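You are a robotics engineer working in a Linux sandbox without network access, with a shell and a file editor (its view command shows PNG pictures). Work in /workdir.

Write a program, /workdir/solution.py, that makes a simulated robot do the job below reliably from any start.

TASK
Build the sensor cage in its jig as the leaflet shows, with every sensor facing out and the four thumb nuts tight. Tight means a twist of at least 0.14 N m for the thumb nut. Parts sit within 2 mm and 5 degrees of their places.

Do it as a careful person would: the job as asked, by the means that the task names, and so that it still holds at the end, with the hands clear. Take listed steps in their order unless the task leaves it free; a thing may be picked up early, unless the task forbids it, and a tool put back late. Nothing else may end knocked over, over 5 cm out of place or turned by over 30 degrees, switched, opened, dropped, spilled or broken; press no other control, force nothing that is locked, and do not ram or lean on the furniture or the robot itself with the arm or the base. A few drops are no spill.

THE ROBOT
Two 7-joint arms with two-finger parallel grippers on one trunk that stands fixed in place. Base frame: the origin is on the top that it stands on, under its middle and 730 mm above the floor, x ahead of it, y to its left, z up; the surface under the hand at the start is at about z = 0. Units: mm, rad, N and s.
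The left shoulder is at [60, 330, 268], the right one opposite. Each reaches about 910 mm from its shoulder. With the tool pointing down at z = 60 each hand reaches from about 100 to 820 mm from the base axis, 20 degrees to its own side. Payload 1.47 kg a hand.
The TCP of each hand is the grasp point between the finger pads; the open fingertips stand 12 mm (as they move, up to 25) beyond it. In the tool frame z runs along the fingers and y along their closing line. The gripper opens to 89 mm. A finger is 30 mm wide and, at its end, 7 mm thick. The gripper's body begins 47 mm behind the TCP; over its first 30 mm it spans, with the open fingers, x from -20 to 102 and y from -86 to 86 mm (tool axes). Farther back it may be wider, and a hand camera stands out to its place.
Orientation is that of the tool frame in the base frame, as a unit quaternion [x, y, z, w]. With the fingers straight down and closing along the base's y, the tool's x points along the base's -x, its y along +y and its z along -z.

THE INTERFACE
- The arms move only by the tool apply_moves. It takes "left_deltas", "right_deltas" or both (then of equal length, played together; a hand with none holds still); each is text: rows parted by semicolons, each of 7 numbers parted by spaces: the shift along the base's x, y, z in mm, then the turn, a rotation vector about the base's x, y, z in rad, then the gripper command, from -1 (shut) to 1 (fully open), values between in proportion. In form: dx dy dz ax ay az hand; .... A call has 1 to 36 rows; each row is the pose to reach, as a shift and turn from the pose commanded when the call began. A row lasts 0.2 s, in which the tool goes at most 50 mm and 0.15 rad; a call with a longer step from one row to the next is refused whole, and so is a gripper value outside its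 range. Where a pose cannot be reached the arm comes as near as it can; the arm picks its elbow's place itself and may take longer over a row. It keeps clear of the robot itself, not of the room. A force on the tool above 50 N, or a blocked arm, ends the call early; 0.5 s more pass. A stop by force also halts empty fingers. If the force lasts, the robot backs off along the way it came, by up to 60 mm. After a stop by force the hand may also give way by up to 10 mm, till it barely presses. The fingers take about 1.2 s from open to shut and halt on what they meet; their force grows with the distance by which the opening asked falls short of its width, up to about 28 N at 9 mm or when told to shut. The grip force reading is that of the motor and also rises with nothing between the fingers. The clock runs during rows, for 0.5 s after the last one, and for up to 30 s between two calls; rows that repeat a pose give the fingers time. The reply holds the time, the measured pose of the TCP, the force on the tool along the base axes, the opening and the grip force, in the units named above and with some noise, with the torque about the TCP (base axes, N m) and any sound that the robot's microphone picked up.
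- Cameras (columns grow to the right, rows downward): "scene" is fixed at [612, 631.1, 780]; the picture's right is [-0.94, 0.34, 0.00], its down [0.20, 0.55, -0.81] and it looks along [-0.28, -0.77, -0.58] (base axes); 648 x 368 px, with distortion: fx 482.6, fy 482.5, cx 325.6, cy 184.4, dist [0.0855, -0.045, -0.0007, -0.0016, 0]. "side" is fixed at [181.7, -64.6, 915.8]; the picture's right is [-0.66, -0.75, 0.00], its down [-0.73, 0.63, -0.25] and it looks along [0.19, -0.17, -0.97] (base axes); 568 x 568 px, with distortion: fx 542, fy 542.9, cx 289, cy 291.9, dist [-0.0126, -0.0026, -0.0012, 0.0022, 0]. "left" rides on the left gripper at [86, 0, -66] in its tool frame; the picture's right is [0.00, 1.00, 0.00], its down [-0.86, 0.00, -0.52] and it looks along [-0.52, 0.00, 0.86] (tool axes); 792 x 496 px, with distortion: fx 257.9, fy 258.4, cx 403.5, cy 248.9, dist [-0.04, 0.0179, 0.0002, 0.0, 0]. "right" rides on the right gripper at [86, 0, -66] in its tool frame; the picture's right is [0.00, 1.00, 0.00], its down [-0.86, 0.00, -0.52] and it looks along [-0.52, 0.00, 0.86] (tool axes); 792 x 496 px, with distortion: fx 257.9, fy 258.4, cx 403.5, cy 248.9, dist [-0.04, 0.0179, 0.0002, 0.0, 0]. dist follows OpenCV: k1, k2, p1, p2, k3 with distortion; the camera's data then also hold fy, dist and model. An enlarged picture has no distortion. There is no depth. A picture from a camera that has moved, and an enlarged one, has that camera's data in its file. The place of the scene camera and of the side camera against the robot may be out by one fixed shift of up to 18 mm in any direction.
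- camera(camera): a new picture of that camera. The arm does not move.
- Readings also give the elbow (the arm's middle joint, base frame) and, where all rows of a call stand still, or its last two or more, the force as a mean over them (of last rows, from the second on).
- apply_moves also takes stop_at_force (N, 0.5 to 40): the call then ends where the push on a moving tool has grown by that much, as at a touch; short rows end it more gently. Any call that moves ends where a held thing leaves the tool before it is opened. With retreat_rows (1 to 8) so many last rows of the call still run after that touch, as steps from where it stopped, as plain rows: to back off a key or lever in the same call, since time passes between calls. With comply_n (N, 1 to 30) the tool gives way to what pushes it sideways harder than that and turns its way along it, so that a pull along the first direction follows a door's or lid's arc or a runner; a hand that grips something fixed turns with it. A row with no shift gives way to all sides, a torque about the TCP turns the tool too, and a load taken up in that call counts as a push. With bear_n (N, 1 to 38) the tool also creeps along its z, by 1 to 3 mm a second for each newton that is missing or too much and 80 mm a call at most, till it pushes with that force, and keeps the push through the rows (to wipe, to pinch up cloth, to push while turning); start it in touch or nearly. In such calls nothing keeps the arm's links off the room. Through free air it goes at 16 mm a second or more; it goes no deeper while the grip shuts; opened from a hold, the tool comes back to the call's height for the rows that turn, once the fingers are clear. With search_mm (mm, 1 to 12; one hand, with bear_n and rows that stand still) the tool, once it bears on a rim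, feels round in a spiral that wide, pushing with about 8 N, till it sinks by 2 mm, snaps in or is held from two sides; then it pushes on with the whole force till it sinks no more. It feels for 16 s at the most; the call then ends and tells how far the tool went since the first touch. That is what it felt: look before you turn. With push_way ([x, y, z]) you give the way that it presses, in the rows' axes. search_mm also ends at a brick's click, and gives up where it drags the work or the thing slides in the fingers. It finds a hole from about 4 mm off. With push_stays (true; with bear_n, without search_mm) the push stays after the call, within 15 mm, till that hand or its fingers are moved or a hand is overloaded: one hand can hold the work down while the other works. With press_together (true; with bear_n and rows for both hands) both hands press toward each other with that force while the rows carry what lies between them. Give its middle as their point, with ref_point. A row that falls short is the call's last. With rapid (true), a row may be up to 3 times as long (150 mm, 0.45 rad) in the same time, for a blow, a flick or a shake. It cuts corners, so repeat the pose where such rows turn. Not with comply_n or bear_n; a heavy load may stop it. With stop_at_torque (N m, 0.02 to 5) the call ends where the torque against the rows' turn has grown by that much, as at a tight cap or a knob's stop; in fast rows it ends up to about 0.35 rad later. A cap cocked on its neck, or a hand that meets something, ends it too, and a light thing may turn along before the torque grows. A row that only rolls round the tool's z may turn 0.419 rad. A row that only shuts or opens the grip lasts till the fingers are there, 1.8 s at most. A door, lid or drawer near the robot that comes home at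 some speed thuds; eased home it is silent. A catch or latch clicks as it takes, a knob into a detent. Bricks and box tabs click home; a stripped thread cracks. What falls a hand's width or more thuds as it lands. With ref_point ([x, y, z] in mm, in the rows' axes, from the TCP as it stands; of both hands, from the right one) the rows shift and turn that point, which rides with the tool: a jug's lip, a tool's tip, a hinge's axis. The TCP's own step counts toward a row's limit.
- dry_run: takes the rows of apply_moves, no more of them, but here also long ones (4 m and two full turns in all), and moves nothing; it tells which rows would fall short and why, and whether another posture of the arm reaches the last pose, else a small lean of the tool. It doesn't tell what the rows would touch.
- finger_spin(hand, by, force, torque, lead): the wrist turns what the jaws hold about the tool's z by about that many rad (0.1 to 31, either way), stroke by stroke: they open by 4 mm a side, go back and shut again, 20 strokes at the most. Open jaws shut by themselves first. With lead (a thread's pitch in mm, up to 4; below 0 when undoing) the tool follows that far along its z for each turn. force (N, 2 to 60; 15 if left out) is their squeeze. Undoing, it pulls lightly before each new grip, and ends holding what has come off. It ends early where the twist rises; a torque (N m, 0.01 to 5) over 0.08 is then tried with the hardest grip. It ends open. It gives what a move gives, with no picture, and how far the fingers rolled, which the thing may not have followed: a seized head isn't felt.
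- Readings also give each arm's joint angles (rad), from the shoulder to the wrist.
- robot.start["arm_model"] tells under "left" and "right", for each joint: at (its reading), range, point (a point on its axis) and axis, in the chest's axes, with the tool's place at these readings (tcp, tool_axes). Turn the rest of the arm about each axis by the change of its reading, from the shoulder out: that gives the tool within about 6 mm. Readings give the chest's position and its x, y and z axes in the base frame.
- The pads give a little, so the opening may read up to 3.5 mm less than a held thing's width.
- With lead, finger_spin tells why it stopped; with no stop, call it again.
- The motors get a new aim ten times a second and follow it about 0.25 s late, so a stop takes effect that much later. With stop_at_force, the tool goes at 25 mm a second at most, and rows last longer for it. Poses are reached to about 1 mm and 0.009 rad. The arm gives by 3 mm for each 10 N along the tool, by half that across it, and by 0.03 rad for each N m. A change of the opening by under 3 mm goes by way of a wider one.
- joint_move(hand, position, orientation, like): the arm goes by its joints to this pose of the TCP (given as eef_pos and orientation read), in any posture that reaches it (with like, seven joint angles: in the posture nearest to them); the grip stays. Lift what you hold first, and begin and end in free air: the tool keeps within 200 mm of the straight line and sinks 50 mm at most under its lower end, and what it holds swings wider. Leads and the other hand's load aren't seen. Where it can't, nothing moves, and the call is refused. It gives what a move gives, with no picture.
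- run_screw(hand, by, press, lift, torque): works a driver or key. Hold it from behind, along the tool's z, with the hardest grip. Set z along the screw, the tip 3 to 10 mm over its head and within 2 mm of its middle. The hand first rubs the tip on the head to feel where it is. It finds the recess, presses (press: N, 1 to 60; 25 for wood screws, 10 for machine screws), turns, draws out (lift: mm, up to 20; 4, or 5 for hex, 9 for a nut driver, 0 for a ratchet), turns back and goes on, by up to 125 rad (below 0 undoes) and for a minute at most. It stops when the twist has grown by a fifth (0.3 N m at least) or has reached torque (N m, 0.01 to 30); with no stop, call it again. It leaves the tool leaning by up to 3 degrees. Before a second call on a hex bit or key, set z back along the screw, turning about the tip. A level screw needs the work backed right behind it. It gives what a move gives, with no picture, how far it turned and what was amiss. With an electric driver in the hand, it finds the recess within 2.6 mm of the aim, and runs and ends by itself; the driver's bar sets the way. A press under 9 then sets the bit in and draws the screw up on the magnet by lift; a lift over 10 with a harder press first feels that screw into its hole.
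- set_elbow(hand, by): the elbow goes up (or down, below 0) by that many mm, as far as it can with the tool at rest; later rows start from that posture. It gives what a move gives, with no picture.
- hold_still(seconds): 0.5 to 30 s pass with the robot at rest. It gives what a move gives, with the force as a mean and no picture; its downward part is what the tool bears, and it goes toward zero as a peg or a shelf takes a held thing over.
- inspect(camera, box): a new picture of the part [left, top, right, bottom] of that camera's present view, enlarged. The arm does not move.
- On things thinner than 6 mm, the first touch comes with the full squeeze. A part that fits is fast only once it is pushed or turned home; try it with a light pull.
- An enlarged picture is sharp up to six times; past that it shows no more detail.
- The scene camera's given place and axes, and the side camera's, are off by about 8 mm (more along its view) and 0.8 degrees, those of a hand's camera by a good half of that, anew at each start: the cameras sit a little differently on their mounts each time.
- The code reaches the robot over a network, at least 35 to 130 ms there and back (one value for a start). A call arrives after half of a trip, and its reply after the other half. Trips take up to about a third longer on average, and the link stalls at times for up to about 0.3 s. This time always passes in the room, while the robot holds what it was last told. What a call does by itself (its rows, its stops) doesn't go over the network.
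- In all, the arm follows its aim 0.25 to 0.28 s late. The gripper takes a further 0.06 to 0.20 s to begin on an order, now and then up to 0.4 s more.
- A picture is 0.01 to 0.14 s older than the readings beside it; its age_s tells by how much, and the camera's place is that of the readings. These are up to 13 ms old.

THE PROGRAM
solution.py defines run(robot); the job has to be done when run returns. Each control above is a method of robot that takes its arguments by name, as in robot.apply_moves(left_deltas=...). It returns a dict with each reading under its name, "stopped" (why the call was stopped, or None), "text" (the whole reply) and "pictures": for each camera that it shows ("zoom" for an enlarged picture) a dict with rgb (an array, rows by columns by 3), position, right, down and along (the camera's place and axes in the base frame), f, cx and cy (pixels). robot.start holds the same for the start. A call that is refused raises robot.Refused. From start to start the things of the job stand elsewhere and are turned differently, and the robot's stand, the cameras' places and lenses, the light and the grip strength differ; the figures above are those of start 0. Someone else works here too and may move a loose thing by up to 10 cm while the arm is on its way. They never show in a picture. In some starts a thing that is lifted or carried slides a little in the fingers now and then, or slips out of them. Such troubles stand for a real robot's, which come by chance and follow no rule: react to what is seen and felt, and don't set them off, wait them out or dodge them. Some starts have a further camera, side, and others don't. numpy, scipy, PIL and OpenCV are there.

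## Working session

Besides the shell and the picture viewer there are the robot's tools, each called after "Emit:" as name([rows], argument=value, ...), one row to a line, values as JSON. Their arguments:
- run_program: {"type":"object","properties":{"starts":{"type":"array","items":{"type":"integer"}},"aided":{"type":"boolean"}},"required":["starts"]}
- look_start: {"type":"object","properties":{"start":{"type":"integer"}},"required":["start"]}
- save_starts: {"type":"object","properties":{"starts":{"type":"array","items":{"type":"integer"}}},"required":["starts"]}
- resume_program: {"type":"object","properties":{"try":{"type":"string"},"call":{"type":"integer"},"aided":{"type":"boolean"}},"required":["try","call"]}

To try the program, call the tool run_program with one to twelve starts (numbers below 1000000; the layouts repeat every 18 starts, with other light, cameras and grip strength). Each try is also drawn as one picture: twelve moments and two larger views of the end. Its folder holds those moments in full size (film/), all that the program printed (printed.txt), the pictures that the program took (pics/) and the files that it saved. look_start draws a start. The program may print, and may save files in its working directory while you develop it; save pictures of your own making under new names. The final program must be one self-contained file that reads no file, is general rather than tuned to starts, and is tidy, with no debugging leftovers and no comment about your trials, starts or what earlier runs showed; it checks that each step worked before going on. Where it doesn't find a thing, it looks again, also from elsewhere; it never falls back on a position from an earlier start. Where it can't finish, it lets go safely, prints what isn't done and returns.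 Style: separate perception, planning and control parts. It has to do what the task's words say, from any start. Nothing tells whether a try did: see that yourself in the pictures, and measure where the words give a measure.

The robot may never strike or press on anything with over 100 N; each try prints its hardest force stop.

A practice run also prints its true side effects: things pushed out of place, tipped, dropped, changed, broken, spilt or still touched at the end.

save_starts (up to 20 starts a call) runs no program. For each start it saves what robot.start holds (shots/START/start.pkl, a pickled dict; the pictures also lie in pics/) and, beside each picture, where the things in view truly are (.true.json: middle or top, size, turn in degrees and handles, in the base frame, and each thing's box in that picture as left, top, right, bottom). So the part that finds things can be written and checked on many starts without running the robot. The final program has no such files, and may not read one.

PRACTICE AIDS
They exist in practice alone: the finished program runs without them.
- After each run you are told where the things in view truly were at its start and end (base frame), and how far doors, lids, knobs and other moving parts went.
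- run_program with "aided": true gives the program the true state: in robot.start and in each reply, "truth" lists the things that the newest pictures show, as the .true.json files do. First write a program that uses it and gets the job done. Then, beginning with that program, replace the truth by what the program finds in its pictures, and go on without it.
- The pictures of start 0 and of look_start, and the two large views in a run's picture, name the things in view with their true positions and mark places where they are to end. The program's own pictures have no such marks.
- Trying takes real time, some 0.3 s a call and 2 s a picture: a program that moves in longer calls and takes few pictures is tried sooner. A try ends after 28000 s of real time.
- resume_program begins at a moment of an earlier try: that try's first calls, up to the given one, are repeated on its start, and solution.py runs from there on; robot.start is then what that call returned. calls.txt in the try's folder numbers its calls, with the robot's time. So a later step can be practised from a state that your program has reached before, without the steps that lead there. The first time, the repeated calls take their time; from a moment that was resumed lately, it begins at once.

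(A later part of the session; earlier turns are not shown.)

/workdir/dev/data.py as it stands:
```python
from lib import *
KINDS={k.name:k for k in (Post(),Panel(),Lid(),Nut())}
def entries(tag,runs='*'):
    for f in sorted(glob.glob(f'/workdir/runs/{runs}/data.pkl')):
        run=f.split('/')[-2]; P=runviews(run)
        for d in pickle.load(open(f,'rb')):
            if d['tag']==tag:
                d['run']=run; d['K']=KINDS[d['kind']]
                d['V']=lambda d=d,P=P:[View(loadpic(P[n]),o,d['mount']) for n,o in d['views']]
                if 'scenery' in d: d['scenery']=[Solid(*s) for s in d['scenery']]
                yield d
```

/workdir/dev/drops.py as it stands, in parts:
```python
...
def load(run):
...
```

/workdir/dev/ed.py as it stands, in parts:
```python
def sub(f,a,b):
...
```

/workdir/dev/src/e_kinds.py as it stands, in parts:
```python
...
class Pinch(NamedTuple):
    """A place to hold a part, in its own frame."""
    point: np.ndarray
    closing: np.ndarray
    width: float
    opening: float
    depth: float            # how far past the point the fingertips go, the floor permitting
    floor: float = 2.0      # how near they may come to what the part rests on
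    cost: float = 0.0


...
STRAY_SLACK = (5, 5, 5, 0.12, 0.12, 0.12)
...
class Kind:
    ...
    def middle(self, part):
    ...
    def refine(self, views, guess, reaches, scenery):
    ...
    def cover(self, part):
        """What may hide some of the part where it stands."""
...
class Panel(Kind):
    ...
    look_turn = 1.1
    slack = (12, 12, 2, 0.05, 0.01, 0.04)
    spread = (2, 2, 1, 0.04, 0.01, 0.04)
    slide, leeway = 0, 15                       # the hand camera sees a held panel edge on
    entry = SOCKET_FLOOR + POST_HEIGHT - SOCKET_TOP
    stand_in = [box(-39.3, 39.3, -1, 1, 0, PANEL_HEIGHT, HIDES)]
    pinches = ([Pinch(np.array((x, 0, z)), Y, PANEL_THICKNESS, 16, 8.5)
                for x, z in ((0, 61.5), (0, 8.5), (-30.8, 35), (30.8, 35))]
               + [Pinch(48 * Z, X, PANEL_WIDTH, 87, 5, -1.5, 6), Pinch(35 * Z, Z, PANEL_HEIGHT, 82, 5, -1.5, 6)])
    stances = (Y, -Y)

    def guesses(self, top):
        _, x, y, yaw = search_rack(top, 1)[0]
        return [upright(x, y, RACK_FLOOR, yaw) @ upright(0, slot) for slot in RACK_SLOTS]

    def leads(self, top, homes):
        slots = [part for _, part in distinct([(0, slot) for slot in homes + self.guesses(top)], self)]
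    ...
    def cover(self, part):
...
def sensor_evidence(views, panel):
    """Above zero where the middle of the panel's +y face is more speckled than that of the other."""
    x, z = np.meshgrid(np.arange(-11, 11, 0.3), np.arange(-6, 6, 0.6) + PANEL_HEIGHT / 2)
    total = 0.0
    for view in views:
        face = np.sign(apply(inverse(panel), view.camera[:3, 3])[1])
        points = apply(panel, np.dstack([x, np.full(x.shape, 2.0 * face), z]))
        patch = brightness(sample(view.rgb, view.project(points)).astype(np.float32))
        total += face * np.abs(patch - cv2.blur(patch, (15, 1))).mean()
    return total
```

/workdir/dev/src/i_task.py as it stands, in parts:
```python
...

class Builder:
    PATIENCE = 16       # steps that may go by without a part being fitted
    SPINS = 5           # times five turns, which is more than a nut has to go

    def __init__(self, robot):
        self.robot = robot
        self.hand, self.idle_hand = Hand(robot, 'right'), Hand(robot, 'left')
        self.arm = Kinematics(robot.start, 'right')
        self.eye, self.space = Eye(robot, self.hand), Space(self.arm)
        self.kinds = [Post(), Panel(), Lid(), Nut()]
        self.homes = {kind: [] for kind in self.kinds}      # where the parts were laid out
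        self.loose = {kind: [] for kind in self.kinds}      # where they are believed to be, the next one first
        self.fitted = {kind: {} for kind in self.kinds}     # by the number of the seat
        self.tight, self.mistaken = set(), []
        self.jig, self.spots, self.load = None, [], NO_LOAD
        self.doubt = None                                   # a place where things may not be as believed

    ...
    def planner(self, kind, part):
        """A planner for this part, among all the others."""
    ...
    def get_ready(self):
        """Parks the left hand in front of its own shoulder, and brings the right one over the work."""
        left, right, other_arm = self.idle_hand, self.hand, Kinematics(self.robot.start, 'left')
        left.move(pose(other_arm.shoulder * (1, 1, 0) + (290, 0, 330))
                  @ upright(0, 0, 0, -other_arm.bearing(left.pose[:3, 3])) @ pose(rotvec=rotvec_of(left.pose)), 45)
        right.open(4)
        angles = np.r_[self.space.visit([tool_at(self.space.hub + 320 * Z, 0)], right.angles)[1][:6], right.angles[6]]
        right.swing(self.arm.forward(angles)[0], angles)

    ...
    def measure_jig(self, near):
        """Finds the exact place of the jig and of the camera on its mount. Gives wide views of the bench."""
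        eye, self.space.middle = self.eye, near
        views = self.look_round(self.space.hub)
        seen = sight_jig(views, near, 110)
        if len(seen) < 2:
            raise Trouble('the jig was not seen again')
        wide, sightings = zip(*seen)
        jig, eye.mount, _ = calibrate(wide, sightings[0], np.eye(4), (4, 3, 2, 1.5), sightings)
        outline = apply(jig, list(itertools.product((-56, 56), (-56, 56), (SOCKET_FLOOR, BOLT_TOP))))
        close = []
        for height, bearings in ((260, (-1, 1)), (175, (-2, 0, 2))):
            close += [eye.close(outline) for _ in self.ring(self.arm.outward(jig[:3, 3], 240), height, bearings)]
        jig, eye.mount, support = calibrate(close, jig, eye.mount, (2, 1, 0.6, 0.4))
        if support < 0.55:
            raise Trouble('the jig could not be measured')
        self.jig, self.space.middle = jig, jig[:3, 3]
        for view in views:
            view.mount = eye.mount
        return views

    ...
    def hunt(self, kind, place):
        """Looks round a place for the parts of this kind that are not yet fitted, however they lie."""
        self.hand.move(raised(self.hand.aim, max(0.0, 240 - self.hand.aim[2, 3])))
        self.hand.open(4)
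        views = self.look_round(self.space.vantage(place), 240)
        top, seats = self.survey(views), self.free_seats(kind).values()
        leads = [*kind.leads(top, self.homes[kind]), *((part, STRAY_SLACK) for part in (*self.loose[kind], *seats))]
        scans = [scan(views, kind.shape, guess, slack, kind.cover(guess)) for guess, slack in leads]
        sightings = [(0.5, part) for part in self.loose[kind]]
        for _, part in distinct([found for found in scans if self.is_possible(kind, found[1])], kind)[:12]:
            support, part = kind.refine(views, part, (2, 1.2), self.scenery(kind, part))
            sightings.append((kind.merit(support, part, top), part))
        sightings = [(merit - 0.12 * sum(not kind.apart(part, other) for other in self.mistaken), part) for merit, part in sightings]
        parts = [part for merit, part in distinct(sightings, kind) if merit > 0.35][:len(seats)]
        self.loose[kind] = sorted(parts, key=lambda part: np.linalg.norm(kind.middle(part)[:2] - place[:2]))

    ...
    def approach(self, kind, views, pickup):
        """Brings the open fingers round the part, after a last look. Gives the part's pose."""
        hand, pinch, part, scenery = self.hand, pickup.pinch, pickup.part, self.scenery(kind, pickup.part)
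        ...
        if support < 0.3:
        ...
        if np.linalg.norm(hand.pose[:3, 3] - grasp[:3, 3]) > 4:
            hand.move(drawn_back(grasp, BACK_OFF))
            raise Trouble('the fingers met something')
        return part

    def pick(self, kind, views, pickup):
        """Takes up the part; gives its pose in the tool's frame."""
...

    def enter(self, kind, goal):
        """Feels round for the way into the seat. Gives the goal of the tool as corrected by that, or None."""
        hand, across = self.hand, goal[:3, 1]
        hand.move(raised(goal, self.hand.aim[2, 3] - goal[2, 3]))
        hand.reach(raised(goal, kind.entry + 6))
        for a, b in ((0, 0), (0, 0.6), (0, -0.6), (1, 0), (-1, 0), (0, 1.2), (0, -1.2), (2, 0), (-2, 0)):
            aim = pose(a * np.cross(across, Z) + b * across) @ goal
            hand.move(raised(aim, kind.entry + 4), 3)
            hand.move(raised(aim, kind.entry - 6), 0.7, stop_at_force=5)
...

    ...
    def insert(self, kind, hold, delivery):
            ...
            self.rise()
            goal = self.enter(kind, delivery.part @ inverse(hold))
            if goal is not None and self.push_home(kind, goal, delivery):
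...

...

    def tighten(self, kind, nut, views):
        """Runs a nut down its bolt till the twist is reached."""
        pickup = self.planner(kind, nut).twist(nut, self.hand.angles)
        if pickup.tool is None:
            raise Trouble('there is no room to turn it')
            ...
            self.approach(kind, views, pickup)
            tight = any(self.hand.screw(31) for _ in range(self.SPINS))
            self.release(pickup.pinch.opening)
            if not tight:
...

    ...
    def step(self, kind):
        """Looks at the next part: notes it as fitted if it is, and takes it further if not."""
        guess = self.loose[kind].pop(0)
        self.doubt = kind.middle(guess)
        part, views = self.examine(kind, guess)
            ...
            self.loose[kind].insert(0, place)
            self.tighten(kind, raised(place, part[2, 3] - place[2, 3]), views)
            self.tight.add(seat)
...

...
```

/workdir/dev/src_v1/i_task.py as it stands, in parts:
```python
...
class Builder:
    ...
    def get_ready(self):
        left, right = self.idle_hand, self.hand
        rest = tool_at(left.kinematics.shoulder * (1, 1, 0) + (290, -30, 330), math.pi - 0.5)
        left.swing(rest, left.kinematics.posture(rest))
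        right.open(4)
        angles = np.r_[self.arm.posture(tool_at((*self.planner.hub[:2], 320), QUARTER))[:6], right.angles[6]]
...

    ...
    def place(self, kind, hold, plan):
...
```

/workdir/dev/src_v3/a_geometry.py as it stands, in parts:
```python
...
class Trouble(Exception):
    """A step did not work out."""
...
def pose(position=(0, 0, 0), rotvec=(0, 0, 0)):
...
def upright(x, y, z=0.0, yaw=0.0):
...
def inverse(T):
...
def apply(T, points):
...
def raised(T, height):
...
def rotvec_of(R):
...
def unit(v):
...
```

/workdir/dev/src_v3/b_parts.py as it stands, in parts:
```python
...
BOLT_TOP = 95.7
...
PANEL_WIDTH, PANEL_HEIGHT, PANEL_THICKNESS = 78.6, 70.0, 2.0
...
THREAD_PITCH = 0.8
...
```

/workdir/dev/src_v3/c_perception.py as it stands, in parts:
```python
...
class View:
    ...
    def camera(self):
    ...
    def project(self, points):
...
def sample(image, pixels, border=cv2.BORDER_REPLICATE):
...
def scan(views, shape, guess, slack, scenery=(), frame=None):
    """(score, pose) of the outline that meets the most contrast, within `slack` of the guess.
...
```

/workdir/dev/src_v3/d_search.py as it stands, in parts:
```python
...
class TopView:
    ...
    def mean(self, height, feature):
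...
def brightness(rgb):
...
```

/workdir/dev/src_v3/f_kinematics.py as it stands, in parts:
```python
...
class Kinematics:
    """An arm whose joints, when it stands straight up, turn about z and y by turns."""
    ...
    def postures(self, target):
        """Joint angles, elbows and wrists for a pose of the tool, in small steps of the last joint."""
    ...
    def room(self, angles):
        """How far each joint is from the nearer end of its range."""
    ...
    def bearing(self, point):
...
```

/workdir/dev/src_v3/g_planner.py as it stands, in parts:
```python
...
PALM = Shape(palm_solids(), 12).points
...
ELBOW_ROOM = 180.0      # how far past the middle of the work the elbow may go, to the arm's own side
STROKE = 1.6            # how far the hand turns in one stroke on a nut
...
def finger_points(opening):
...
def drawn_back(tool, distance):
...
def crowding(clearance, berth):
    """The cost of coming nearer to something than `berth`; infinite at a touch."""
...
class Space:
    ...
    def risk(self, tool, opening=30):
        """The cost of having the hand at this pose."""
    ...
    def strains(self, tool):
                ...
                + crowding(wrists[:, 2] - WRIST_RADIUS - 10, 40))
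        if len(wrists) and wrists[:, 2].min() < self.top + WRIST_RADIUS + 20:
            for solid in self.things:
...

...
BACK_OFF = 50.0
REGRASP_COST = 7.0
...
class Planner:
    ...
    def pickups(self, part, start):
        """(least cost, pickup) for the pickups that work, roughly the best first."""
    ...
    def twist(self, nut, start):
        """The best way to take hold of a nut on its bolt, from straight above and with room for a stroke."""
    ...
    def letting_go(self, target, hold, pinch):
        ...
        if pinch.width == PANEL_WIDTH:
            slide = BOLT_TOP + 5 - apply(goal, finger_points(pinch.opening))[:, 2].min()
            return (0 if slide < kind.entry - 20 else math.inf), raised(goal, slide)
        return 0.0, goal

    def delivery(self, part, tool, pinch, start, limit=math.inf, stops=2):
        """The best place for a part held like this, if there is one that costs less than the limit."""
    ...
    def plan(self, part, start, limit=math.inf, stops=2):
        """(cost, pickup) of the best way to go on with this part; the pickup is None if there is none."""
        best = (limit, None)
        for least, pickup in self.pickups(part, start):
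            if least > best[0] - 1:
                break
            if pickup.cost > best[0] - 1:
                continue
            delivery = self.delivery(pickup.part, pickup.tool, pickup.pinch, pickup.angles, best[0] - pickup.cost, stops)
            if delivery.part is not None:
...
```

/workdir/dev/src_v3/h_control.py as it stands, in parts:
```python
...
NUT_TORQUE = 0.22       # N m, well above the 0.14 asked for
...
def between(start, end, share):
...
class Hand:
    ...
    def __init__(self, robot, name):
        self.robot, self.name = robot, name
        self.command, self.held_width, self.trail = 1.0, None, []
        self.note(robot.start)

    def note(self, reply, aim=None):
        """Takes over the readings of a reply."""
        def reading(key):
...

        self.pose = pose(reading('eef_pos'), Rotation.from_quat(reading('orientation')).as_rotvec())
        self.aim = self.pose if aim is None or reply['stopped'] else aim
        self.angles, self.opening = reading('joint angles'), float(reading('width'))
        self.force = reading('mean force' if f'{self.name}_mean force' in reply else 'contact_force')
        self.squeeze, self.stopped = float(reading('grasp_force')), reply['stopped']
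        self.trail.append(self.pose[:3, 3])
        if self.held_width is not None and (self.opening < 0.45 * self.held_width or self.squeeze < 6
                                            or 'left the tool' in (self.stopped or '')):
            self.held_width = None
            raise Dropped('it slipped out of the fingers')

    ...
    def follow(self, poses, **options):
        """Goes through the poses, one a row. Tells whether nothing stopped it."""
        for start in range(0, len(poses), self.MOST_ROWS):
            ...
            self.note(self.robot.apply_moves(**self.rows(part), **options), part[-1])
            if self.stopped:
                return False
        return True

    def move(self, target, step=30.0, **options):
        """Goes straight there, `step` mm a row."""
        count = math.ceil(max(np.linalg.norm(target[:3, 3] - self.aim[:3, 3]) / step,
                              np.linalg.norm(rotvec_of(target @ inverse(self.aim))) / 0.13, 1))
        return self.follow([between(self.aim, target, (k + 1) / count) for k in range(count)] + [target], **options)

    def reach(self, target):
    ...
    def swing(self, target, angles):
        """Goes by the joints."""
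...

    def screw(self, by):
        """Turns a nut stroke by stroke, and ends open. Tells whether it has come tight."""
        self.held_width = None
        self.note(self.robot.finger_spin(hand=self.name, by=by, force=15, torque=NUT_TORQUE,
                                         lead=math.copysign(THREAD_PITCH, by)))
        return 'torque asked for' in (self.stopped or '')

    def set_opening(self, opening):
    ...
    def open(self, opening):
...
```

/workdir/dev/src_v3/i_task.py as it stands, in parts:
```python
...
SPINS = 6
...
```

```bash
cd /workdir/dev && cat > t17.py <<'EOF'
from data import *
for d in entries('locate','019*'):
    if d['kind']!='sensor panel' or d['support']<0.45: continue
    panel=d['result']; out=[]
    x, z = np.meshgrid(np.arange(-11, 11, 0.3), np.arange(-6, 6, 0.6) + PANEL_HEIGHT / 2)
    for view in d['V']():
        e=apply(inverse(panel), view.camera[:3, 3])-(0,0,35); face=np.sign(e[1])
        points = apply(panel, np.dstack([x, np.full(x.shape, 2.0 * face), z]))
        patch = brightness(sample(view.rgb, view.project(points)).astype(np.float32))
        out.append((int(face),round(float(np.abs(patch - cv2.blur(patch, (15, 1))).mean()),3),round(float(abs(unit(e)[1])),2)))
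    print(d['run'][-3:],d['n'],'flat' if abs(panel[2,2])<.5 else '',*out,end=' | ')
EOF
python t17.py | sed 's/, / /g' | cut -c1-5000; cat > t18.py <<'EOF'
from data import *
d=[d for d in entries('hunt','019_start134') if d['kind']=='sensor panel']
for e in d[:2]:
    V=e['V'](); K=e['K']; true=upright(363.6,-557.9,6.2,math.radians(97.9))
    print([v.tool[:3,3].round() for v in V], [h[:3,3].round() for h in e['homes']])
    for sl in (STRAY_SLACK,(18, 12, 4, 0.11, 0.02, 0.06),K.slack):
        s,p=scan(V,K.shape,true,sl,K.cover(true)); print(round(s,3),K.middle(p),p[:3,2],K.refine(V,p,(2,1.2),K.cover(p))[0])
    for h in e['homes']:
        s,p=scan(V,K.shape,h@pose((0,0,2)),(18, 12, 4, 0.11, 0.02, 0.06),K.cover(h)); print('  home',round(s,3),K.middle(p),p[:3,2])
EOF
python t18.py; grep SIGHT ../runs/019_start134/log.txt | head -26 | sed -E 's/ +/ /g' | tr '\n' ';'
```

```text
126 147  (1 0.208 0.38) (-1 0.008 0.26) | 126 171  (1 0.169 0.41) (-1 0.004 0.25) | 126 175  (1 0.199 0.37) (-1 0.008 0.27) | 126 199  (1 0.229 0.41) (-1 0.005 0.38) | 126 203  (1 0.243 0.37) (-1 0.01 0.25) | 126 227  (1 0.218 0.42) (-1 0.006 0.37) | 126 231  (1 0.218 0.39) (-1 0.007 0.36) | 126 255  (-1 0.004 0.41) (1 0.081 0.38) | 129 149  (1 0.272 0.35) (-1 0.013 0.39) | 129 173  (1 0.156 0.36) (-1 0.005 0.27) | 129 177  (1 0.207 0.21) (-1 0.012 0.39) | 129 201  (1 0.261 0.36) (-1 0.006 0.36) | 129 205  (1 0.228 0.21) (-1 0.012 0.38) | 129 229  (1 0.282 0.36) (-1 0.006 0.36) | 129 233  (1 0.208 0.23) (-1 0.012 0.37) | 129 257  (-1 0.004 0.36) (1 0.072 0.36) | 130 149  (1 0.274 0.33) (-1 0.01 0.29) | 130 173  (1 0.217 0.35) (-1 0.009 0.29) | 130 177  (1 0.27 0.32) (-1 0.008 0.3) | 130 201  (1 0.326 0.36) (-1 0.005 0.38) | 130 205  (1 0.25 0.31) (-1 0.01 0.31) | 130 229  (1 0.289 0.36) (-1 0.006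 0.38) | 130 233  (1 0.282 0.35) (-1 0.007 0.37) | 130 257  (-1 0.004 0.36) (1 0.118 0.38) | 131 179  (1 0.202 0.23) (-1 0.011 0.37) | 131 205  (1 0.203 0.25) (-1 0.006 0.35) | 131 229  (1 0.172 0.36) (-1 0.005 0.26) | 131 233 flat (1 0.334 0.96) (1 0.308 0.95) | 131 253 flat (1 0.324 0.93) (1 0.252 0.94) | 131 279 flat (1 0.327 0.95) (1 0.248 0.95) | 131 305 flat (1 0.333 0.94) (1 0.267 0.96) | 131 349 flat (1 0.345 0.92) (1 0.334 0.91) | 131 369 flat (1 0.349 0.95) (1 0.312 0.93) | 131 396 flat (1 0.336 0.96) (1 0.266 0.94) | 131 423 flat (1 0.357 0.94) (1 0.334 0.92) | 131 443 flat (1 0.326 0.97) (1 0.308 0.95) | 134 156  (1 0.184 0.37) (-1 0.006 0.41) | 134 180  (1 0.12 0.36) (-1 0.003 0.39) | 134 186  (1 0.174 0.36) (-1 0.005 0.42) | 134 210  (1 0.171 0.36) (-1 0.004 0.39) | 134 215  (1 0.186 0.36) (-1 0.005 0.42) | 134 242  (1 0.191 0.37) (-1 0.005 0.41) | 134 266  (1 0.166 0.36) (-1 0.005 0.39) | 134 308  (1 0.196 0.38) (-1 0.005 0.4) | 134 332  (-1 0.004 0.36) (1 0.081 0.39) | 135 147  (1 0.274 0.35) (-1 0.008 0.28) | 135 171  (1 0.209 0.39) (-1 0.005 0.28) | 135 175  (1 0.262 0.34) (-1 0.007 0.3) | 135 199  (1 0.314 0.39) (-1 0.005 0.38) | 135 203  (1 0.287 0.38) (-1 0.006 0.36) | 135 227  (1 0.287 0.39) (-1 0.005 0.39) | 135 231  (1 0.308 0.38) (-1 0.007 0.36) | 135 257  (-1 0.004 0.39) (1 0.116 0.39) | 136 148  (1 0.223 0.35) (-1 0.007 0.3) | 136 174  (1 0.205 0.28) (-1 0.008 0.27) | 136 198  (1 0.201 0.4) (-1 0.003 0.38) | 136 202  (1 0.205 0.27) (-1 0.006 0.27) | 136 226  (1 0.255 0.4) (-1 0.005 0.38) | 136 230  (1 0.205 0.26) (-1 0.006 0.38) | 136 254  (1 0.244 0.4) (-1 0.005 0.38) | 136 258  (1 0.219 0.31) (-1 0.006 0.35) | 136 282  (-1 0.004 0.39) (1 0.105 0.39) | 137 149  (1 0.237 0.39) (-1 0.008 0.4) | 137 173  (1 0.18 0.38) (-1 0.004 0.39) | 137 179  (1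 0.239 0.37) (-1 0.006 0.42) | 137 203  (1 0.257 0.38) (-1 0.005 0.4) | 137 208  (1 0.235 0.37) (-1 0.007 0.42) | 137 232  (-1 0.004 0.38) (1 0.108 0.4) | 137 237  (1 0.278 0.41) (-1 0.006 0.38) | 137 261  (1 0.235 0.38) (-1 0.007 0.39) | 138 147  (1 0.15 0.23) (-1 0.007 0.4) | 138 171  (1 0.234 0.38) (-1 0.005 0.38) | 138 175  (1 0.149 0.22) (-1 0.006 0.4) | 138 199  (1 0.16 0.37) (-1 0.004 0.38) | 138 203  (1 0.159 0.22) (-1 0.006 0.41) | 138 227  (1 0.206 0.37) (-1 0.007 0.38) | 138 231  (1 0.159 0.25) (-1 0.006 0.38) | 138 255  (-1 0.004 0.37) (1 0.087 0.38) | 139 147  (1 0.181 0.24) (-1 0.009 0.3) | 139 171  (1 0.17 0.39) (-1 0.003 0.38) | 139 175  (1 0.199 0.21) (-1 0.008 0.31) | 139 199  (1 0.24 0.39) (-1 0.005 0.38) | 139 203  (1 0.185 0.22) (-1 0.007 0.32) | 139 228  (-1 0.004 0.39) (1 0.114 0.38) | 139 232  (-1 0.006 0.42) (1 0.196 0.32) | 139 257  (-1 0.006 0.39) (1 0.212 0.38) | 141 148  (1 0.203 0.22) (-1 0.008 0.29) | 141 172  (1 0.163 0.35) (-1 0.004 0.28) | 141 176  (1 0.204 0.2) (-1 0.006 0.39) | 141 200  (1 0.259 0.35) (-1 0.005 0.37) | 141 204  (1 0.228 0.3) (-1 0.006 0.4) | 141 228  (1 0.24 0.36) (-1 0.005 0.37) | 141 232  (1 0.248 0.3) (-1 0.006 0.4) | 141 256  (-1 0.003 0.36) (1 0.1 0.38) | 143 147  (1 0.198 0.23) (-1 0.006 0.3) | 143 171  (1 0.164 0.38) (-1 0.004 0.29) | 143 175  (1 0.181 0.22) (-1 0.006 0.31) | 143 199  (1 0.248 0.37) (-1 0.005 0.39) | 143 203  (1 0.167 0.21) (-1 0.006 0.42) | 143 229  (1 0.228 0.38) (-1 0.005 0.39) | 143 233  (1 0.2 0.25) (-1 0.006 0.37) | 143 257  (-1 0.004 0.37) (1 0.096 0.39) | 
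[array([ 353., -479.,  240.]), array([ 354., -479.,  239.]), array([ 353., -479.,  240.]), array([ 354., -479.,  239.]), array([ 353., -479.,  239.]), array([ 353., -479.,  239.])] [array([ 438., -548.,    6.]), array([ 402., -553.,    6.]), array([ 366., -558.,    6.]), array([ 331., -563.,    6.])]
0.391 [ 359.47 -559.72   43.16] [0.13 0.02 0.99] 0.4835164835164835
0.391 [ 359.31 -559.62   44.41] [0.14 0.01 0.99] 0.4831804281345566
0.375 [ 361.24 -558.89   44.57] [0.07 0.   1.  ] 0.47888675623800386
  home 0.304 [ 421.8  -548.59   38.98] [-0.31 -0.04  0.95]
  home 0.322 [ 401.3  -546.14   41.62] [0.1  0.03 0.99]
  home 0.405 [ 359.59 -558.94   44.01] [ 0.13 -0.    0.99]
  home 0.423 [ 329.61 -562.71   37.58] [ 0.01 -0.    1.  ]
[array([ 341., -277.,  240.]), array([ 342., -277.,  240.]), array([ 342., -277.,  240.]), array([ 342., -278.,  240.]), array([ 341., -277.,  240.]), array([ 342., -277.,  240.])] [array([ 438., -548.,    6.]), array([ 402., -553.,    6.]), array([ 366., -558.,    6.]), array([ 331., -563.,    6.])]
0.29 [ 361.52 -559.32   36.08] [ 0.03 -0.05  1.  ] 0.41923076923076924
0.321 [ 366.03 -559.84   37.99] [-0.   -0.01  1.  ] 0.6047904191616766
0.288 [ 363.   -552.12   42.27] [ 0.03 -0.01  1.  ] 0.48549323017408125
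  home 0.316 [ 421.3  -536.14   40.9 ] [-0.11 -0.    0.99]
  home 0.35 [ 402.19 -535.98   42.11] [0.19 0.01 0.98]
  home 0.286 [ 362.42 -552.25   38.81] [0.08 0.02 1.  ]
  home 0.344 [ 341.88 -547.77   39.03] [0.4  0.04 0.92]
 SIGHT [ 329. -562. 39.] z [0.04 0. 1. ] sup 0.54; SIGHT [ 286. -353. 45.] z [ 0.03 -0.06 1. ] sup 0.16; SIGHT [ 359. -559. 44.] z [ 0.13 -0. 0.99] sup 0.45; SIGHT [ 331. -578. 39.] z [0.04 0.05 1. ] sup 0.35; SIGHT [ 328. -548. 38.] z [-0.01 0.06 1. ] sup 0.25; SIGHT [ 418. -544. 43.] z [-0.27 -0.05 0.96] sup 0.35; SIGHT [ 401. -545. 37.] z [0.17 0.01 0.99] sup 0.33; SIGHT [ 341. -277. 14.] z [ 0.04 -0.96 0.26] sup 0.66; SIGHT [ 402. -568. 39.] z [0.07 0.04 1. ] sup 0.23; SIGHT [ 361. -542. 51.] z [0.07 0. 1. ] sup 0.34; SIGHT [ 392. -552. 42.] z [-0.35 -0.02 0.94] sup 0.34; SIGHT [ 365. -575. 43.] z [ 0.03 -0.03 1. ] sup 0.32; SIGHT [ 340. -549. 38.] z [0.38 0.08 0.92] sup 0.32; SIGHT [ 344. -577. 38.] z [0.38 0.09 0.92] sup 0.24; SIGHT [ 420. -530. 38.] z [-0.37 -0.04 0.93] sup 0.24; SIGHT [324. -55. 31.] z [-0.01 -0.54 0.84] sup 0.29; SIGHT [ 361. -559. 42.] z [ 0.04 -0.01 1. ] sup 0.38; SIGHT [ 343. -529. 45.] z [0.38 0.06 0.92] sup 0.39; SIGHT [ 347. -541. 42.] z [0.4 0.01 0.92] sup 0.36; SIGHT [296. -53. 27.] z [ 0.01 -0.53 0.85] sup 0.22; SIGHT [354. 6. 46.] z [-0.05 -0.67 0.74] sup 0.29; SIGHT [ 422. -543. 37.] z [-0.37 -0.07 0.93] sup 0.26; SIGHT [ 413. -514. 41.] z [-0.02 -0.05 1. ] sup 0.41; SIGHT [393. -55. 29.] z [ 0.07 -0.54 0.84] sup 0.20; SIGHT [ 364. -558. 38.] z [ 0.03 -0.01 1. ] sup 0.55; SIGHT [ 347. -553. 42.] z [0.38 0.06 0.93] sup 0.31;
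```

```bash
cd /workdir/dev && python - <<'EOF'
import pickle,glob
s=pickle.load(open(sorted(glob.glob('/workdir/shots/*/start.pkl'))[0],'rb')); print([k for k in s], s['text'][:80])
EOF
cat > /tmp/e2.py <<'EOF'
import sys; sys.path.insert(0,'/workdir/dev')
from ed import sub
H='src/h_control.py'; T='src/i_task.py'; G='src/g_planner.py'; E='src/e_kinds.py'
sub(H, """        self.robot, self.name = robot, name
        self.command, self.held_width, self.trail = 1.0, None, []
""", """        self.robot, self.name, self.arm = robot, name, Kinematics(robot.start, name)
        self.command, self.held_width = 1.0, None
        self.elbow_limit = -math.inf        # the least y of the elbow
""")
sub(H, """        self.aim = self.pose if aim is None or reply['stopped'] else aim
        self.angles, self.opening = reading('joint angles'), float(reading('width'))
        self.force = reading('mean force' if f'{self.name}_mean force' in reply else 'contact_force')
        self.squeeze, self.stopped = float(reading('grasp_force')), reply['stopped']
        self.trail.append(self.pose[:3, 3])
""", """        self.angles, self.elbow = reading('joint angles'), reading('elbow')
        self.opening, self.squeeze = float(reading('width')), float(reading('grasp_force'))
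        self.stopped, self.fell_short = reply['stopped'] or '', 'out of reach' in reply['text']
        self.aim = self.pose if aim is None or self.stopped or self.fell_short else aim
""")
sub(H, """        if self.held_width is not None and (self.opening < 0.45 * self.held_width or self.squeeze < 6
                                            or 'left the tool' in (self.stopped or '')):
""", """        if self.held_width is not None and (self.opening < 0.45 * self.held_width or self.squeeze < 6
                                            or 'left the tool' in self.stopped):
""")
sub(H, '''Tells whether nothing stopped it."""''', '''Tells whether it got to the last."""''')
sub(H, """            if self.stopped:
                return False
        return True

    def move(self, target, step=30.0, **options):
        \"\"\"Goes straight there, `step` mm a row.\"\"\"
        count = math.ceil(max(np.linalg.norm(target[:3, 3] - self.aim[:3, 3]) / step,
                              np.linalg.norm(rotvec_of(target @ inverse(self.aim))) / 0.13, 1))
        return self.follow([between(self.aim, target, (k + 1) / count) for k in range(count)] + [target], **options)
""", """            if self.stopped or self.fell_short:
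                return False
        return True

    def move(self, target, step=30.0, **options):
        \"\"\"Goes straight there, `step` mm a row, in stages if the elbow needs watching. Tells whether it arrived.\"\"\"
        tries = 3
        while tries:
            self.tuck_elbow()
            distance = np.linalg.norm(target[:3, 3] - self.aim[:3, 3])
            share = 50 / distance if distance > 65 and self.elbow[1] < self.elbow_limit + 35 else 1
            count = math.ceil(share * max(distance / step, np.linalg.norm(rotvec_of(target @ inverse(self.aim))) / 0.13, 1))
            poses = [between(self.aim, target, share * (k + 1) / count) for k in range(count)]
            if not self.follow(poses + poses[-1:], **options):
                tries = 0 if self.stopped else tries - 1
            elif share == 1:
                return True
        return False

    def tuck_elbow(self):
        \"\"\"Swings the elbow in if it has drifted past its limit; the tool stays where it is.\"\"\"
        if self.elbow[1] < self.elbow_limit:
            angles, elbows, _ = self.arm.postures(self.aim)
            angles = angles[(elbows[:, 1] > self.elbow_limit + 20) & (self.arm.room(angles).min(1) > 0.02)]
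            change = np.abs(angles - self.angles).max(1)
            if change.min(initial=math.inf) < 0.4:
                with contextlib.suppress(self.robot.Refused):
                    self.swing(self.aim, angles[change.argmin()])
""")
sub(H, """    def screw(self, by):
        \"\"\"Turns a nut stroke by stroke, and ends open. Tells whether it has come tight.\"\"\"
        self.held_width = None
        self.note(self.robot.finger_spin(hand=self.name, by=by, force=15, torque=NUT_TORQUE,
                                         lead=math.copysign(THREAD_PITCH, by)))
        return 'torque asked for' in (self.stopped or '')
""", """    def screw(self, way):
        \"\"\"Turns the nut between the open fingers, which has `way` mm to go. Tells whether it has come tight.\"\"\"
        start, opening, lead = self.aim, self.opening, THREAD_PITCH * STROKE / (2 * math.pi)
        for gone in np.arange(lead, way + 4, lead):
            self.note(self.robot.finger_spin(hand=self.name, by=STROKE, force=15, torque=NUT_TORQUE, lead=THREAD_PITCH))
            if 'torque asked for' in self.stopped:
                return True
            if self.stopped:
                self.open(opening)
            if not self.move(raised(start, -min(gone, way))):
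                break
        return False
""")
sub(T, """    SPINS = 5           # times five turns, which is more than a nut has to go
""", "")
sub(T, """        self.arm = Kinematics(robot.start, 'right')
""", """        self.arm = self.hand.arm
""")
sub(T, """        left, right, other_arm = self.idle_hand, self.hand, Kinematics(self.robot.start, 'left')
        left.move(pose(other_arm.shoulder * (1, 1, 0) + (290, 0, 330))
                  @ upright(0, 0, 0, -other_arm.bearing(left.pose[:3, 3])) @ pose(rotvec=rotvec_of(left.pose)), 45)
""", """        left, right = self.idle_hand, self.hand
        left.move(pose(left.arm.shoulder * (1, 1, 0) + (290, 0, 330))
                  @ upright(0, 0, 0, -left.arm.bearing(left.pose[:3, 3])) @ pose(rotvec=rotvec_of(left.pose)), 45)
""")
sub(T, """        self.jig, self.space.middle = jig, jig[:3, 3]
""", """        self.jig, self.space.middle, self.hand.elbow_limit = jig, jig[:3, 3], jig[1, 3] - ELBOW_ROOM - 10
""")
sub(T, """    def tighten(self, kind, nut, views):
        \"\"\"Runs a nut down its bolt till the twist is reached.\"\"\"
        pickup = self.planner(kind, nut).twist(nut, self.hand.angles)
""", """    def tighten(self, kind, seat, way, views):
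        \"\"\"Runs a nut that is `way` mm over its seat down the bolt till the twist is reached.\"\"\"
        pickup = self.planner(kind, seat).twist(raised(seat, way), self.hand.angles)
""")
sub(T, """            tight = any(self.hand.screw(31) for _ in range(self.SPINS))
""", """            tight = self.hand.screw(max(way, 0.0))
""")
sub(T, """self.tighten(kind, raised(place, part[2, 3] - place[2, 3]), views)""", """self.tighten(kind, place, part[2, 3] - place[2, 3], views)""")
# lost parts
sub(T, """        self.fitted = {kind: {} for kind in self.kinds}     # by the number of the seat
""", """        self.lost = {kind: [] for kind in self.kinds}       # where one stood before it slipped, and may again
        self.fitted = {kind: {} for kind in self.kinds}     # by the number of the seat
""")
sub(T, """                self.loose[kind].pop(0)
            except (Trouble""", """                self.lost[kind] = [self.loose[kind].pop(0)]
            except (Trouble""")
sub(T, """        sightings = [(0.5, part) for part in self.loose[kind]]
""", """        sightings = [(0.5, part) for part in self.loose[kind]] + [(0.48, part) for part in self.lost[kind]]
""")
sub(T, """        hand.move(drawn_back(grasp, BACK_OFF))
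            raise Trouble('the fingers met something')
""", """        hand.move(drawn_back(grasp, BACK_OFF))
            raise Trouble('the fingers met something')
        if pinch.floor == 0:
            hand.move(raised(hand.aim, -6), 1, stop_at_force=3)
""")
sub(T, """    def enter(self, kind, goal):
        \"\"\"Feels round for the way into the seat. Gives the goal of the tool as corrected by that, or None.\"\"\"
        hand, across = self.hand, goal[:3, 1]
""", """    def enter(self, kind, seat, hold):
        \"\"\"Feels round for the way into the seat. Gives the goal of the tool as corrected by that, or None.\"\"\"
        hand, goal = self.hand, seat @ inverse(hold)
""")
sub(T, """        for a, b in ((0, 0), (0, 0.6), (0, -0.6), (1, 0), (-1, 0), (0, 1.2), (0, -1.2), (2, 0), (-2, 0)):
            aim = pose(a * np.cross(across, Z) + b * across) @ goal
""", """        for offset in FEELERS:
            aim = pose(seat[:3, :2] @ offset) @ goal
""")
sub(T, "self.enter(kind, delivery.part @ inverse(hold))", "self.enter(kind, delivery.part, hold)")
sub(T, """class Builder:
""", """FEELERS = ((0, 0), (0, 0.6), (0, -0.6), (1, 0), (-1, 0), (0, 1.2), (0, -1.2),   # offsets in a seat's frame
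           (0, 1.8), (0, -1.8), (2, 0), (-2, 0), (0, 2.4), (0, -2.4))


class Builder:
""")
# panel
sub(E, "[Pinch(48 * Z, X, PANEL_WIDTH, 87, 5, -1.5, 6), Pinch(35 * Z, Z, PANEL_HEIGHT, 82, 5, -1.5, 6)]", "[Pinch(56 * Z, X, PANEL_WIDTH, 87, 5, 0, 6), Pinch(35 * Z, Z, PANEL_HEIGHT, 80, 5, 0, 6)]")
sub(E, "# how near they may come to what the part rests on", "# how near they may come to what the part rests on; at 0 they feel for it")
sub(E, """Above zero where the middle of the panel's +y face is more speckled than that of the other.""", """Above zero if the sensor is on the panel's +y face: its board is speckled, the back of the panel plain.""")
sub(E, "total += face * np.abs(patch - cv2.blur(patch, (15, 1))).mean()", "total += face * (np.abs(patch - cv2.blur(patch, (15, 1))).mean() - 0.05)")
sub(G, """            slide = BOLT_TOP + 5 - apply(goal, finger_points(pinch.opening))[:, 2].min()
            return (0 if slide < kind.entry - 20 else math.inf), raised(goal, slide)
""", """            slide = min(np.arange(5, kind.entry - 20, 4), key=lambda slide: self.space.risk(raised(goal, slide), pinch.opening) + slide / 40)
            return slide / 20, raised(goal, slide)
""")
sub(G, """        if len(wrists) and wrists[:, 2].min() < self.top""", """        palm = apply(tool, PALM) - self.arm.shoulder
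        palm = palm[np.linalg.norm(palm, axis=1) < 160]
        if len(palm):   # the shoulder's housing stands out to one side, along the axis of the second joint
            along = np.outer(palm[:, 1], np.cos(angles[:, 0])) - np.outer(palm[:, 0], np.sin(angles[:, 0]))
            nearest = np.clip(along, 0, 70)
            cost += crowding(np.sqrt((palm ** 2).sum(1)[:, None] - nearest * (2 * along - nearest)).min(0) - 60, 20)
        if len(wrists) and wrists[:, 2].min() < self.top""")
sub(G, """        best = (limit, None)
        for least, pickup in self.pickups(part, start):
            if least > best[0] - 1:
""", """        best = self.plan(part, start, limit, stops - 1) if stops else (limit, None)
        for least, pickup in self.pickups(part, start):
            if least + (REGRASP_COST if stops else 1) > best[0]:
""")
sub(G, """            if pickup.cost > best[0] - 1:
                continue
""", """            if pickup.cost + (REGRASP_COST if stops else 1) > best[0]:
                continue
""")
EOF
python /tmp/e2.py && grep -n "stops" src/g_planner.py
```

```text
['stopped', 'text', 'time', 'left_eef_pos', 'left_orientation', 'left_contact_force', 'left_ft_torque', 'left_width', 'left_grasp_force', 'left_joint angles', 'left_elbow', 'right_eef_pos', 'right_orientation', 'right_contact_force', 'right_ft_torque', 'right_width', 'right_grasp_force', 'right_joint angles', 'right_elbow', 'chest position', 'chest axes', 'pictures', 'arm_model'] time: 0.0
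left_eef_pos: [461.7, -32.2, 271.1]
left_orientation: [0.0, 1.0, 0.0, 
211:def stops_from(rest):
268:    def delivery(self, part, tool, pinch, start, limit=math.inf, stops=2):
272:        for target in self.seats + [rest for rest in self.rests if stops_from(rest.part) < stops]:
294:            self.onward_costs[key] = self.plan(rest, start, 40, stops_from(rest))[0]
297:    def plan(self, part, start, limit=math.inf, stops=2):
299:        best = self.plan(part, start, limit, stops - 1) if stops else (limit, None)
301:            if least + (REGRASP_COST if stops else 1) > best[0]:
303:            if pickup.cost + (REGRASP_COST if stops else 1) > best[0]:
305:            delivery = self.delivery(pickup.part, pickup.tool, pickup.pinch, pickup.angles, best[0] - pickup.cost, stops)
```

```bash
cd /workdir; ls; ls dev dev/src; wc -l dev/src/*; cat dev/build.sh
```

```text
__pycache__
dev
pics
runs
shots
solution.py
start0
dev:
base.py
base2.py
build.sh
cal008.pkl
data.py
dbg.py
drops.py
ed.py
fake.py
fake13.py
fitjig.py
hunt.py
jm.py
jm2.py
lg
lib.py
m.py
m_left.png
m_right.png
m_scene.png
m_side.png
mont.py
nospin.py
src
src_v1
src_v2
src_v3
t.py
t1.py
t10.py
t11.py
t12.py
t13.py
t14.py
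t15.py
t16.py
t17.py
t18.py
t2.py
t3.py
t4.py
t5.py
t6.py
t7.py
t8.py
t9.py
tr
truth.py
v.png
v1.png
vis.py
x1.py
x2.py
x3.py
x4.py
x5.py
x6.py
x_jig.npy

dev/src:
a_geometry.py
b_parts.py
c_perception.py
d_search.py
e_kinds.py
f_kinematics.py
g_planner.py
h_control.py
i_task.py
  216 dev/src/a_geometry.py
  111 dev/src/b_parts.py
  242 dev/src/c_perception.py
  233 dev/src/d_search.py
  290 dev/src/e_kinds.py
   73 dev/src/f_kinematics.py
  310 dev/src/g_planner.py
  125 dev/src/h_control.py
  385 dev/src/i_task.py
 1985 total
#!/bin/bash
# usage: build.sh [extra files]
cd /workdir/dev; cat src/[a-z]_*.py "$@" > /workdir/solution.py; python -m py_compile /workdir/solution.py
```

```bash
cd /workdir/dev; cat src/h_control.py
```

```text
# ======================================================================================
# Control
# ======================================================================================

NUT_TORQUE = 0.22       # N m, well above the 0.14 asked for


class Dropped(Trouble):
    """The part has left the fingers."""


def between(start, end, share):
    T = pose(rotvec=rotvec_of(end @ inverse(start)) * share) @ start
    T[:3, 3] = start[:3, 3] + (end[:3, 3] - start[:3, 3]) * share
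    return T


class Hand:
    """One arm with its gripper. `aim` is the pose commanded, `pose` the one measured."""

    MOST_ROWS = 36
    WIDEST = 89.0

    def __init__(self, robot, name):
        self.robot, self.name, self.arm = robot, name, Kinematics(robot.start, name)
        self.command, self.held_width = 1.0, None
        self.elbow_limit = -math.inf        # the least y of the elbow
        self.note(robot.start)

    def note(self, reply, aim=None):
        """Takes over the readings of a reply."""
        def reading(key):
            return np.array(reply[f'{self.name}_{key}'], float)

        self.pose = pose(reading('eef_pos'), Rotation.from_quat(reading('orientation')).as_rotvec())
        self.angles, self.elbow = reading('joint angles'), reading('elbow')
        self.opening, self.squeeze = float(reading('width')), float(reading('grasp_force'))
        self.stopped, self.fell_short = reply['stopped'] or '', 'out of reach' in reply['text']
        self.aim = self.pose if aim is None or self.stopped or self.fell_short else aim
        if self.held_width is not None and (self.opening < 0.45 * self.held_width or self.squeeze < 6
                                            or 'left the tool' in self.stopped):
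            self.held_width = None
            raise Dropped('it slipped out of the fingers')

    def rows(self, poses):
        rows = [[*(T[:3, 3] - self.aim[:3, 3]), *rotvec_of(T @ inverse(self.aim)), self.command] for T in poses]
        return {f'{self.name}_deltas': '; '.join(' '.join(f'{value:.4f}' for value in row) for row in rows)}

    def follow(self, poses, **options):
        """Goes through the poses, one a row. Tells whether it got to the last."""
        for start in range(0, len(poses), self.MOST_ROWS):
            part = poses[start:start + self.MOST_ROWS]
            self.note(self.robot.apply_moves(**self.rows(part), **options), part[-1])
            if self.stopped or self.fell_short:
                return False
        return True

    def move(self, target, step=30.0, **options):
        """Goes straight there, `step` mm a row, in stages if the elbow needs watching. Tells whether it arrived."""
        tries = 3
        while tries:
            self.tuck_elbow()
            distance = np.linalg.norm(target[:3, 3] - self.aim[:3, 3])
            share = 50 / distance if distance > 65 and self.elbow[1] < self.elbow_limit + 35 else 1
            count = math.ceil(share * max(distance / step, np.linalg.norm(rotvec_of(target @ inverse(self.aim))) / 0.13, 1))
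            poses = [between(self.aim, target, share * (k + 1) / count) for k in range(count)]
            if not self.follow(poses + poses[-1:], **options):
                tries = 0 if self.stopped else tries - 1
            elif share == 1:
                return True
        return False

    def tuck_elbow(self):
        """Swings the elbow in if it has drifted past its limit; the tool stays where it is."""
        if self.elbow[1] < self.elbow_limit:
            angles, elbows, _ = self.arm.postures(self.aim)
            angles = angles[(elbows[:, 1] > self.elbow_limit + 20) & (self.arm.room(angles).min(1) > 0.02)]
            change = np.abs(angles - self.angles).max(1)
            if change.min(initial=math.inf) < 0.4:
                with contextlib.suppress(self.robot.Refused):
                    self.swing(self.aim, angles[change.argmin()])

    def reach(self, target):
        """Goes straight there through what should be free air, gently enough to feel if it is not."""
        if not self.move(target, 20, stop_at_force=8) or np.linalg.norm(self.pose[:3, 3] - target[:3, 3]) > 4:
            raise Trouble('the hand did not get through')

    def swing(self, target, angles):
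        """Goes by the joints."""
        reply = self.robot.joint_move(hand=self.name, position=[float(v) for v in target[:3, 3]],
                                      orientation=[float(v) for v in Rotation.from_matrix(target[:3, :3]).as_quat()],
                                      like=[float(v) for v in angles])
        self.note(reply, target)
        if self.stopped:
            raise Trouble(f'the arm was {self.stopped}')

    def screw(self, way):
        """Turns the nut between the open fingers, which has `way` mm to go. Tells whether it has come tight."""
        start, opening, lead = self.aim, self.opening, THREAD_PITCH * STROKE / (2 * math.pi)
        for gone in np.arange(lead, way + 4, lead):
            self.note(self.robot.finger_spin(hand=self.name, by=STROKE, force=15, torque=NUT_TORQUE, lead=THREAD_PITCH))
            if 'torque asked for' in self.stopped:
                return True
            if self.stopped:
                self.open(opening)
            if not self.move(raised(start, -min(gone, way))):
                break
        return False

    def set_opening(self, opening):
        """The fingers go there with the next move."""
        self.command, self.held_width = 2 * opening / self.WIDEST - 1, None

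    def open(self, opening):
        self.set_opening(opening)
        self.follow([self.aim] * 3)

    def grip(self, width):
        """Shuts on a thing of that width."""
        self.open(0)
        if abs(self.opening - width) > min(3.0, 0.6 * width) or self.squeeze < 8:
            raise Trouble('the fingers did not shut on it')
        self.held_width = self.opening
```

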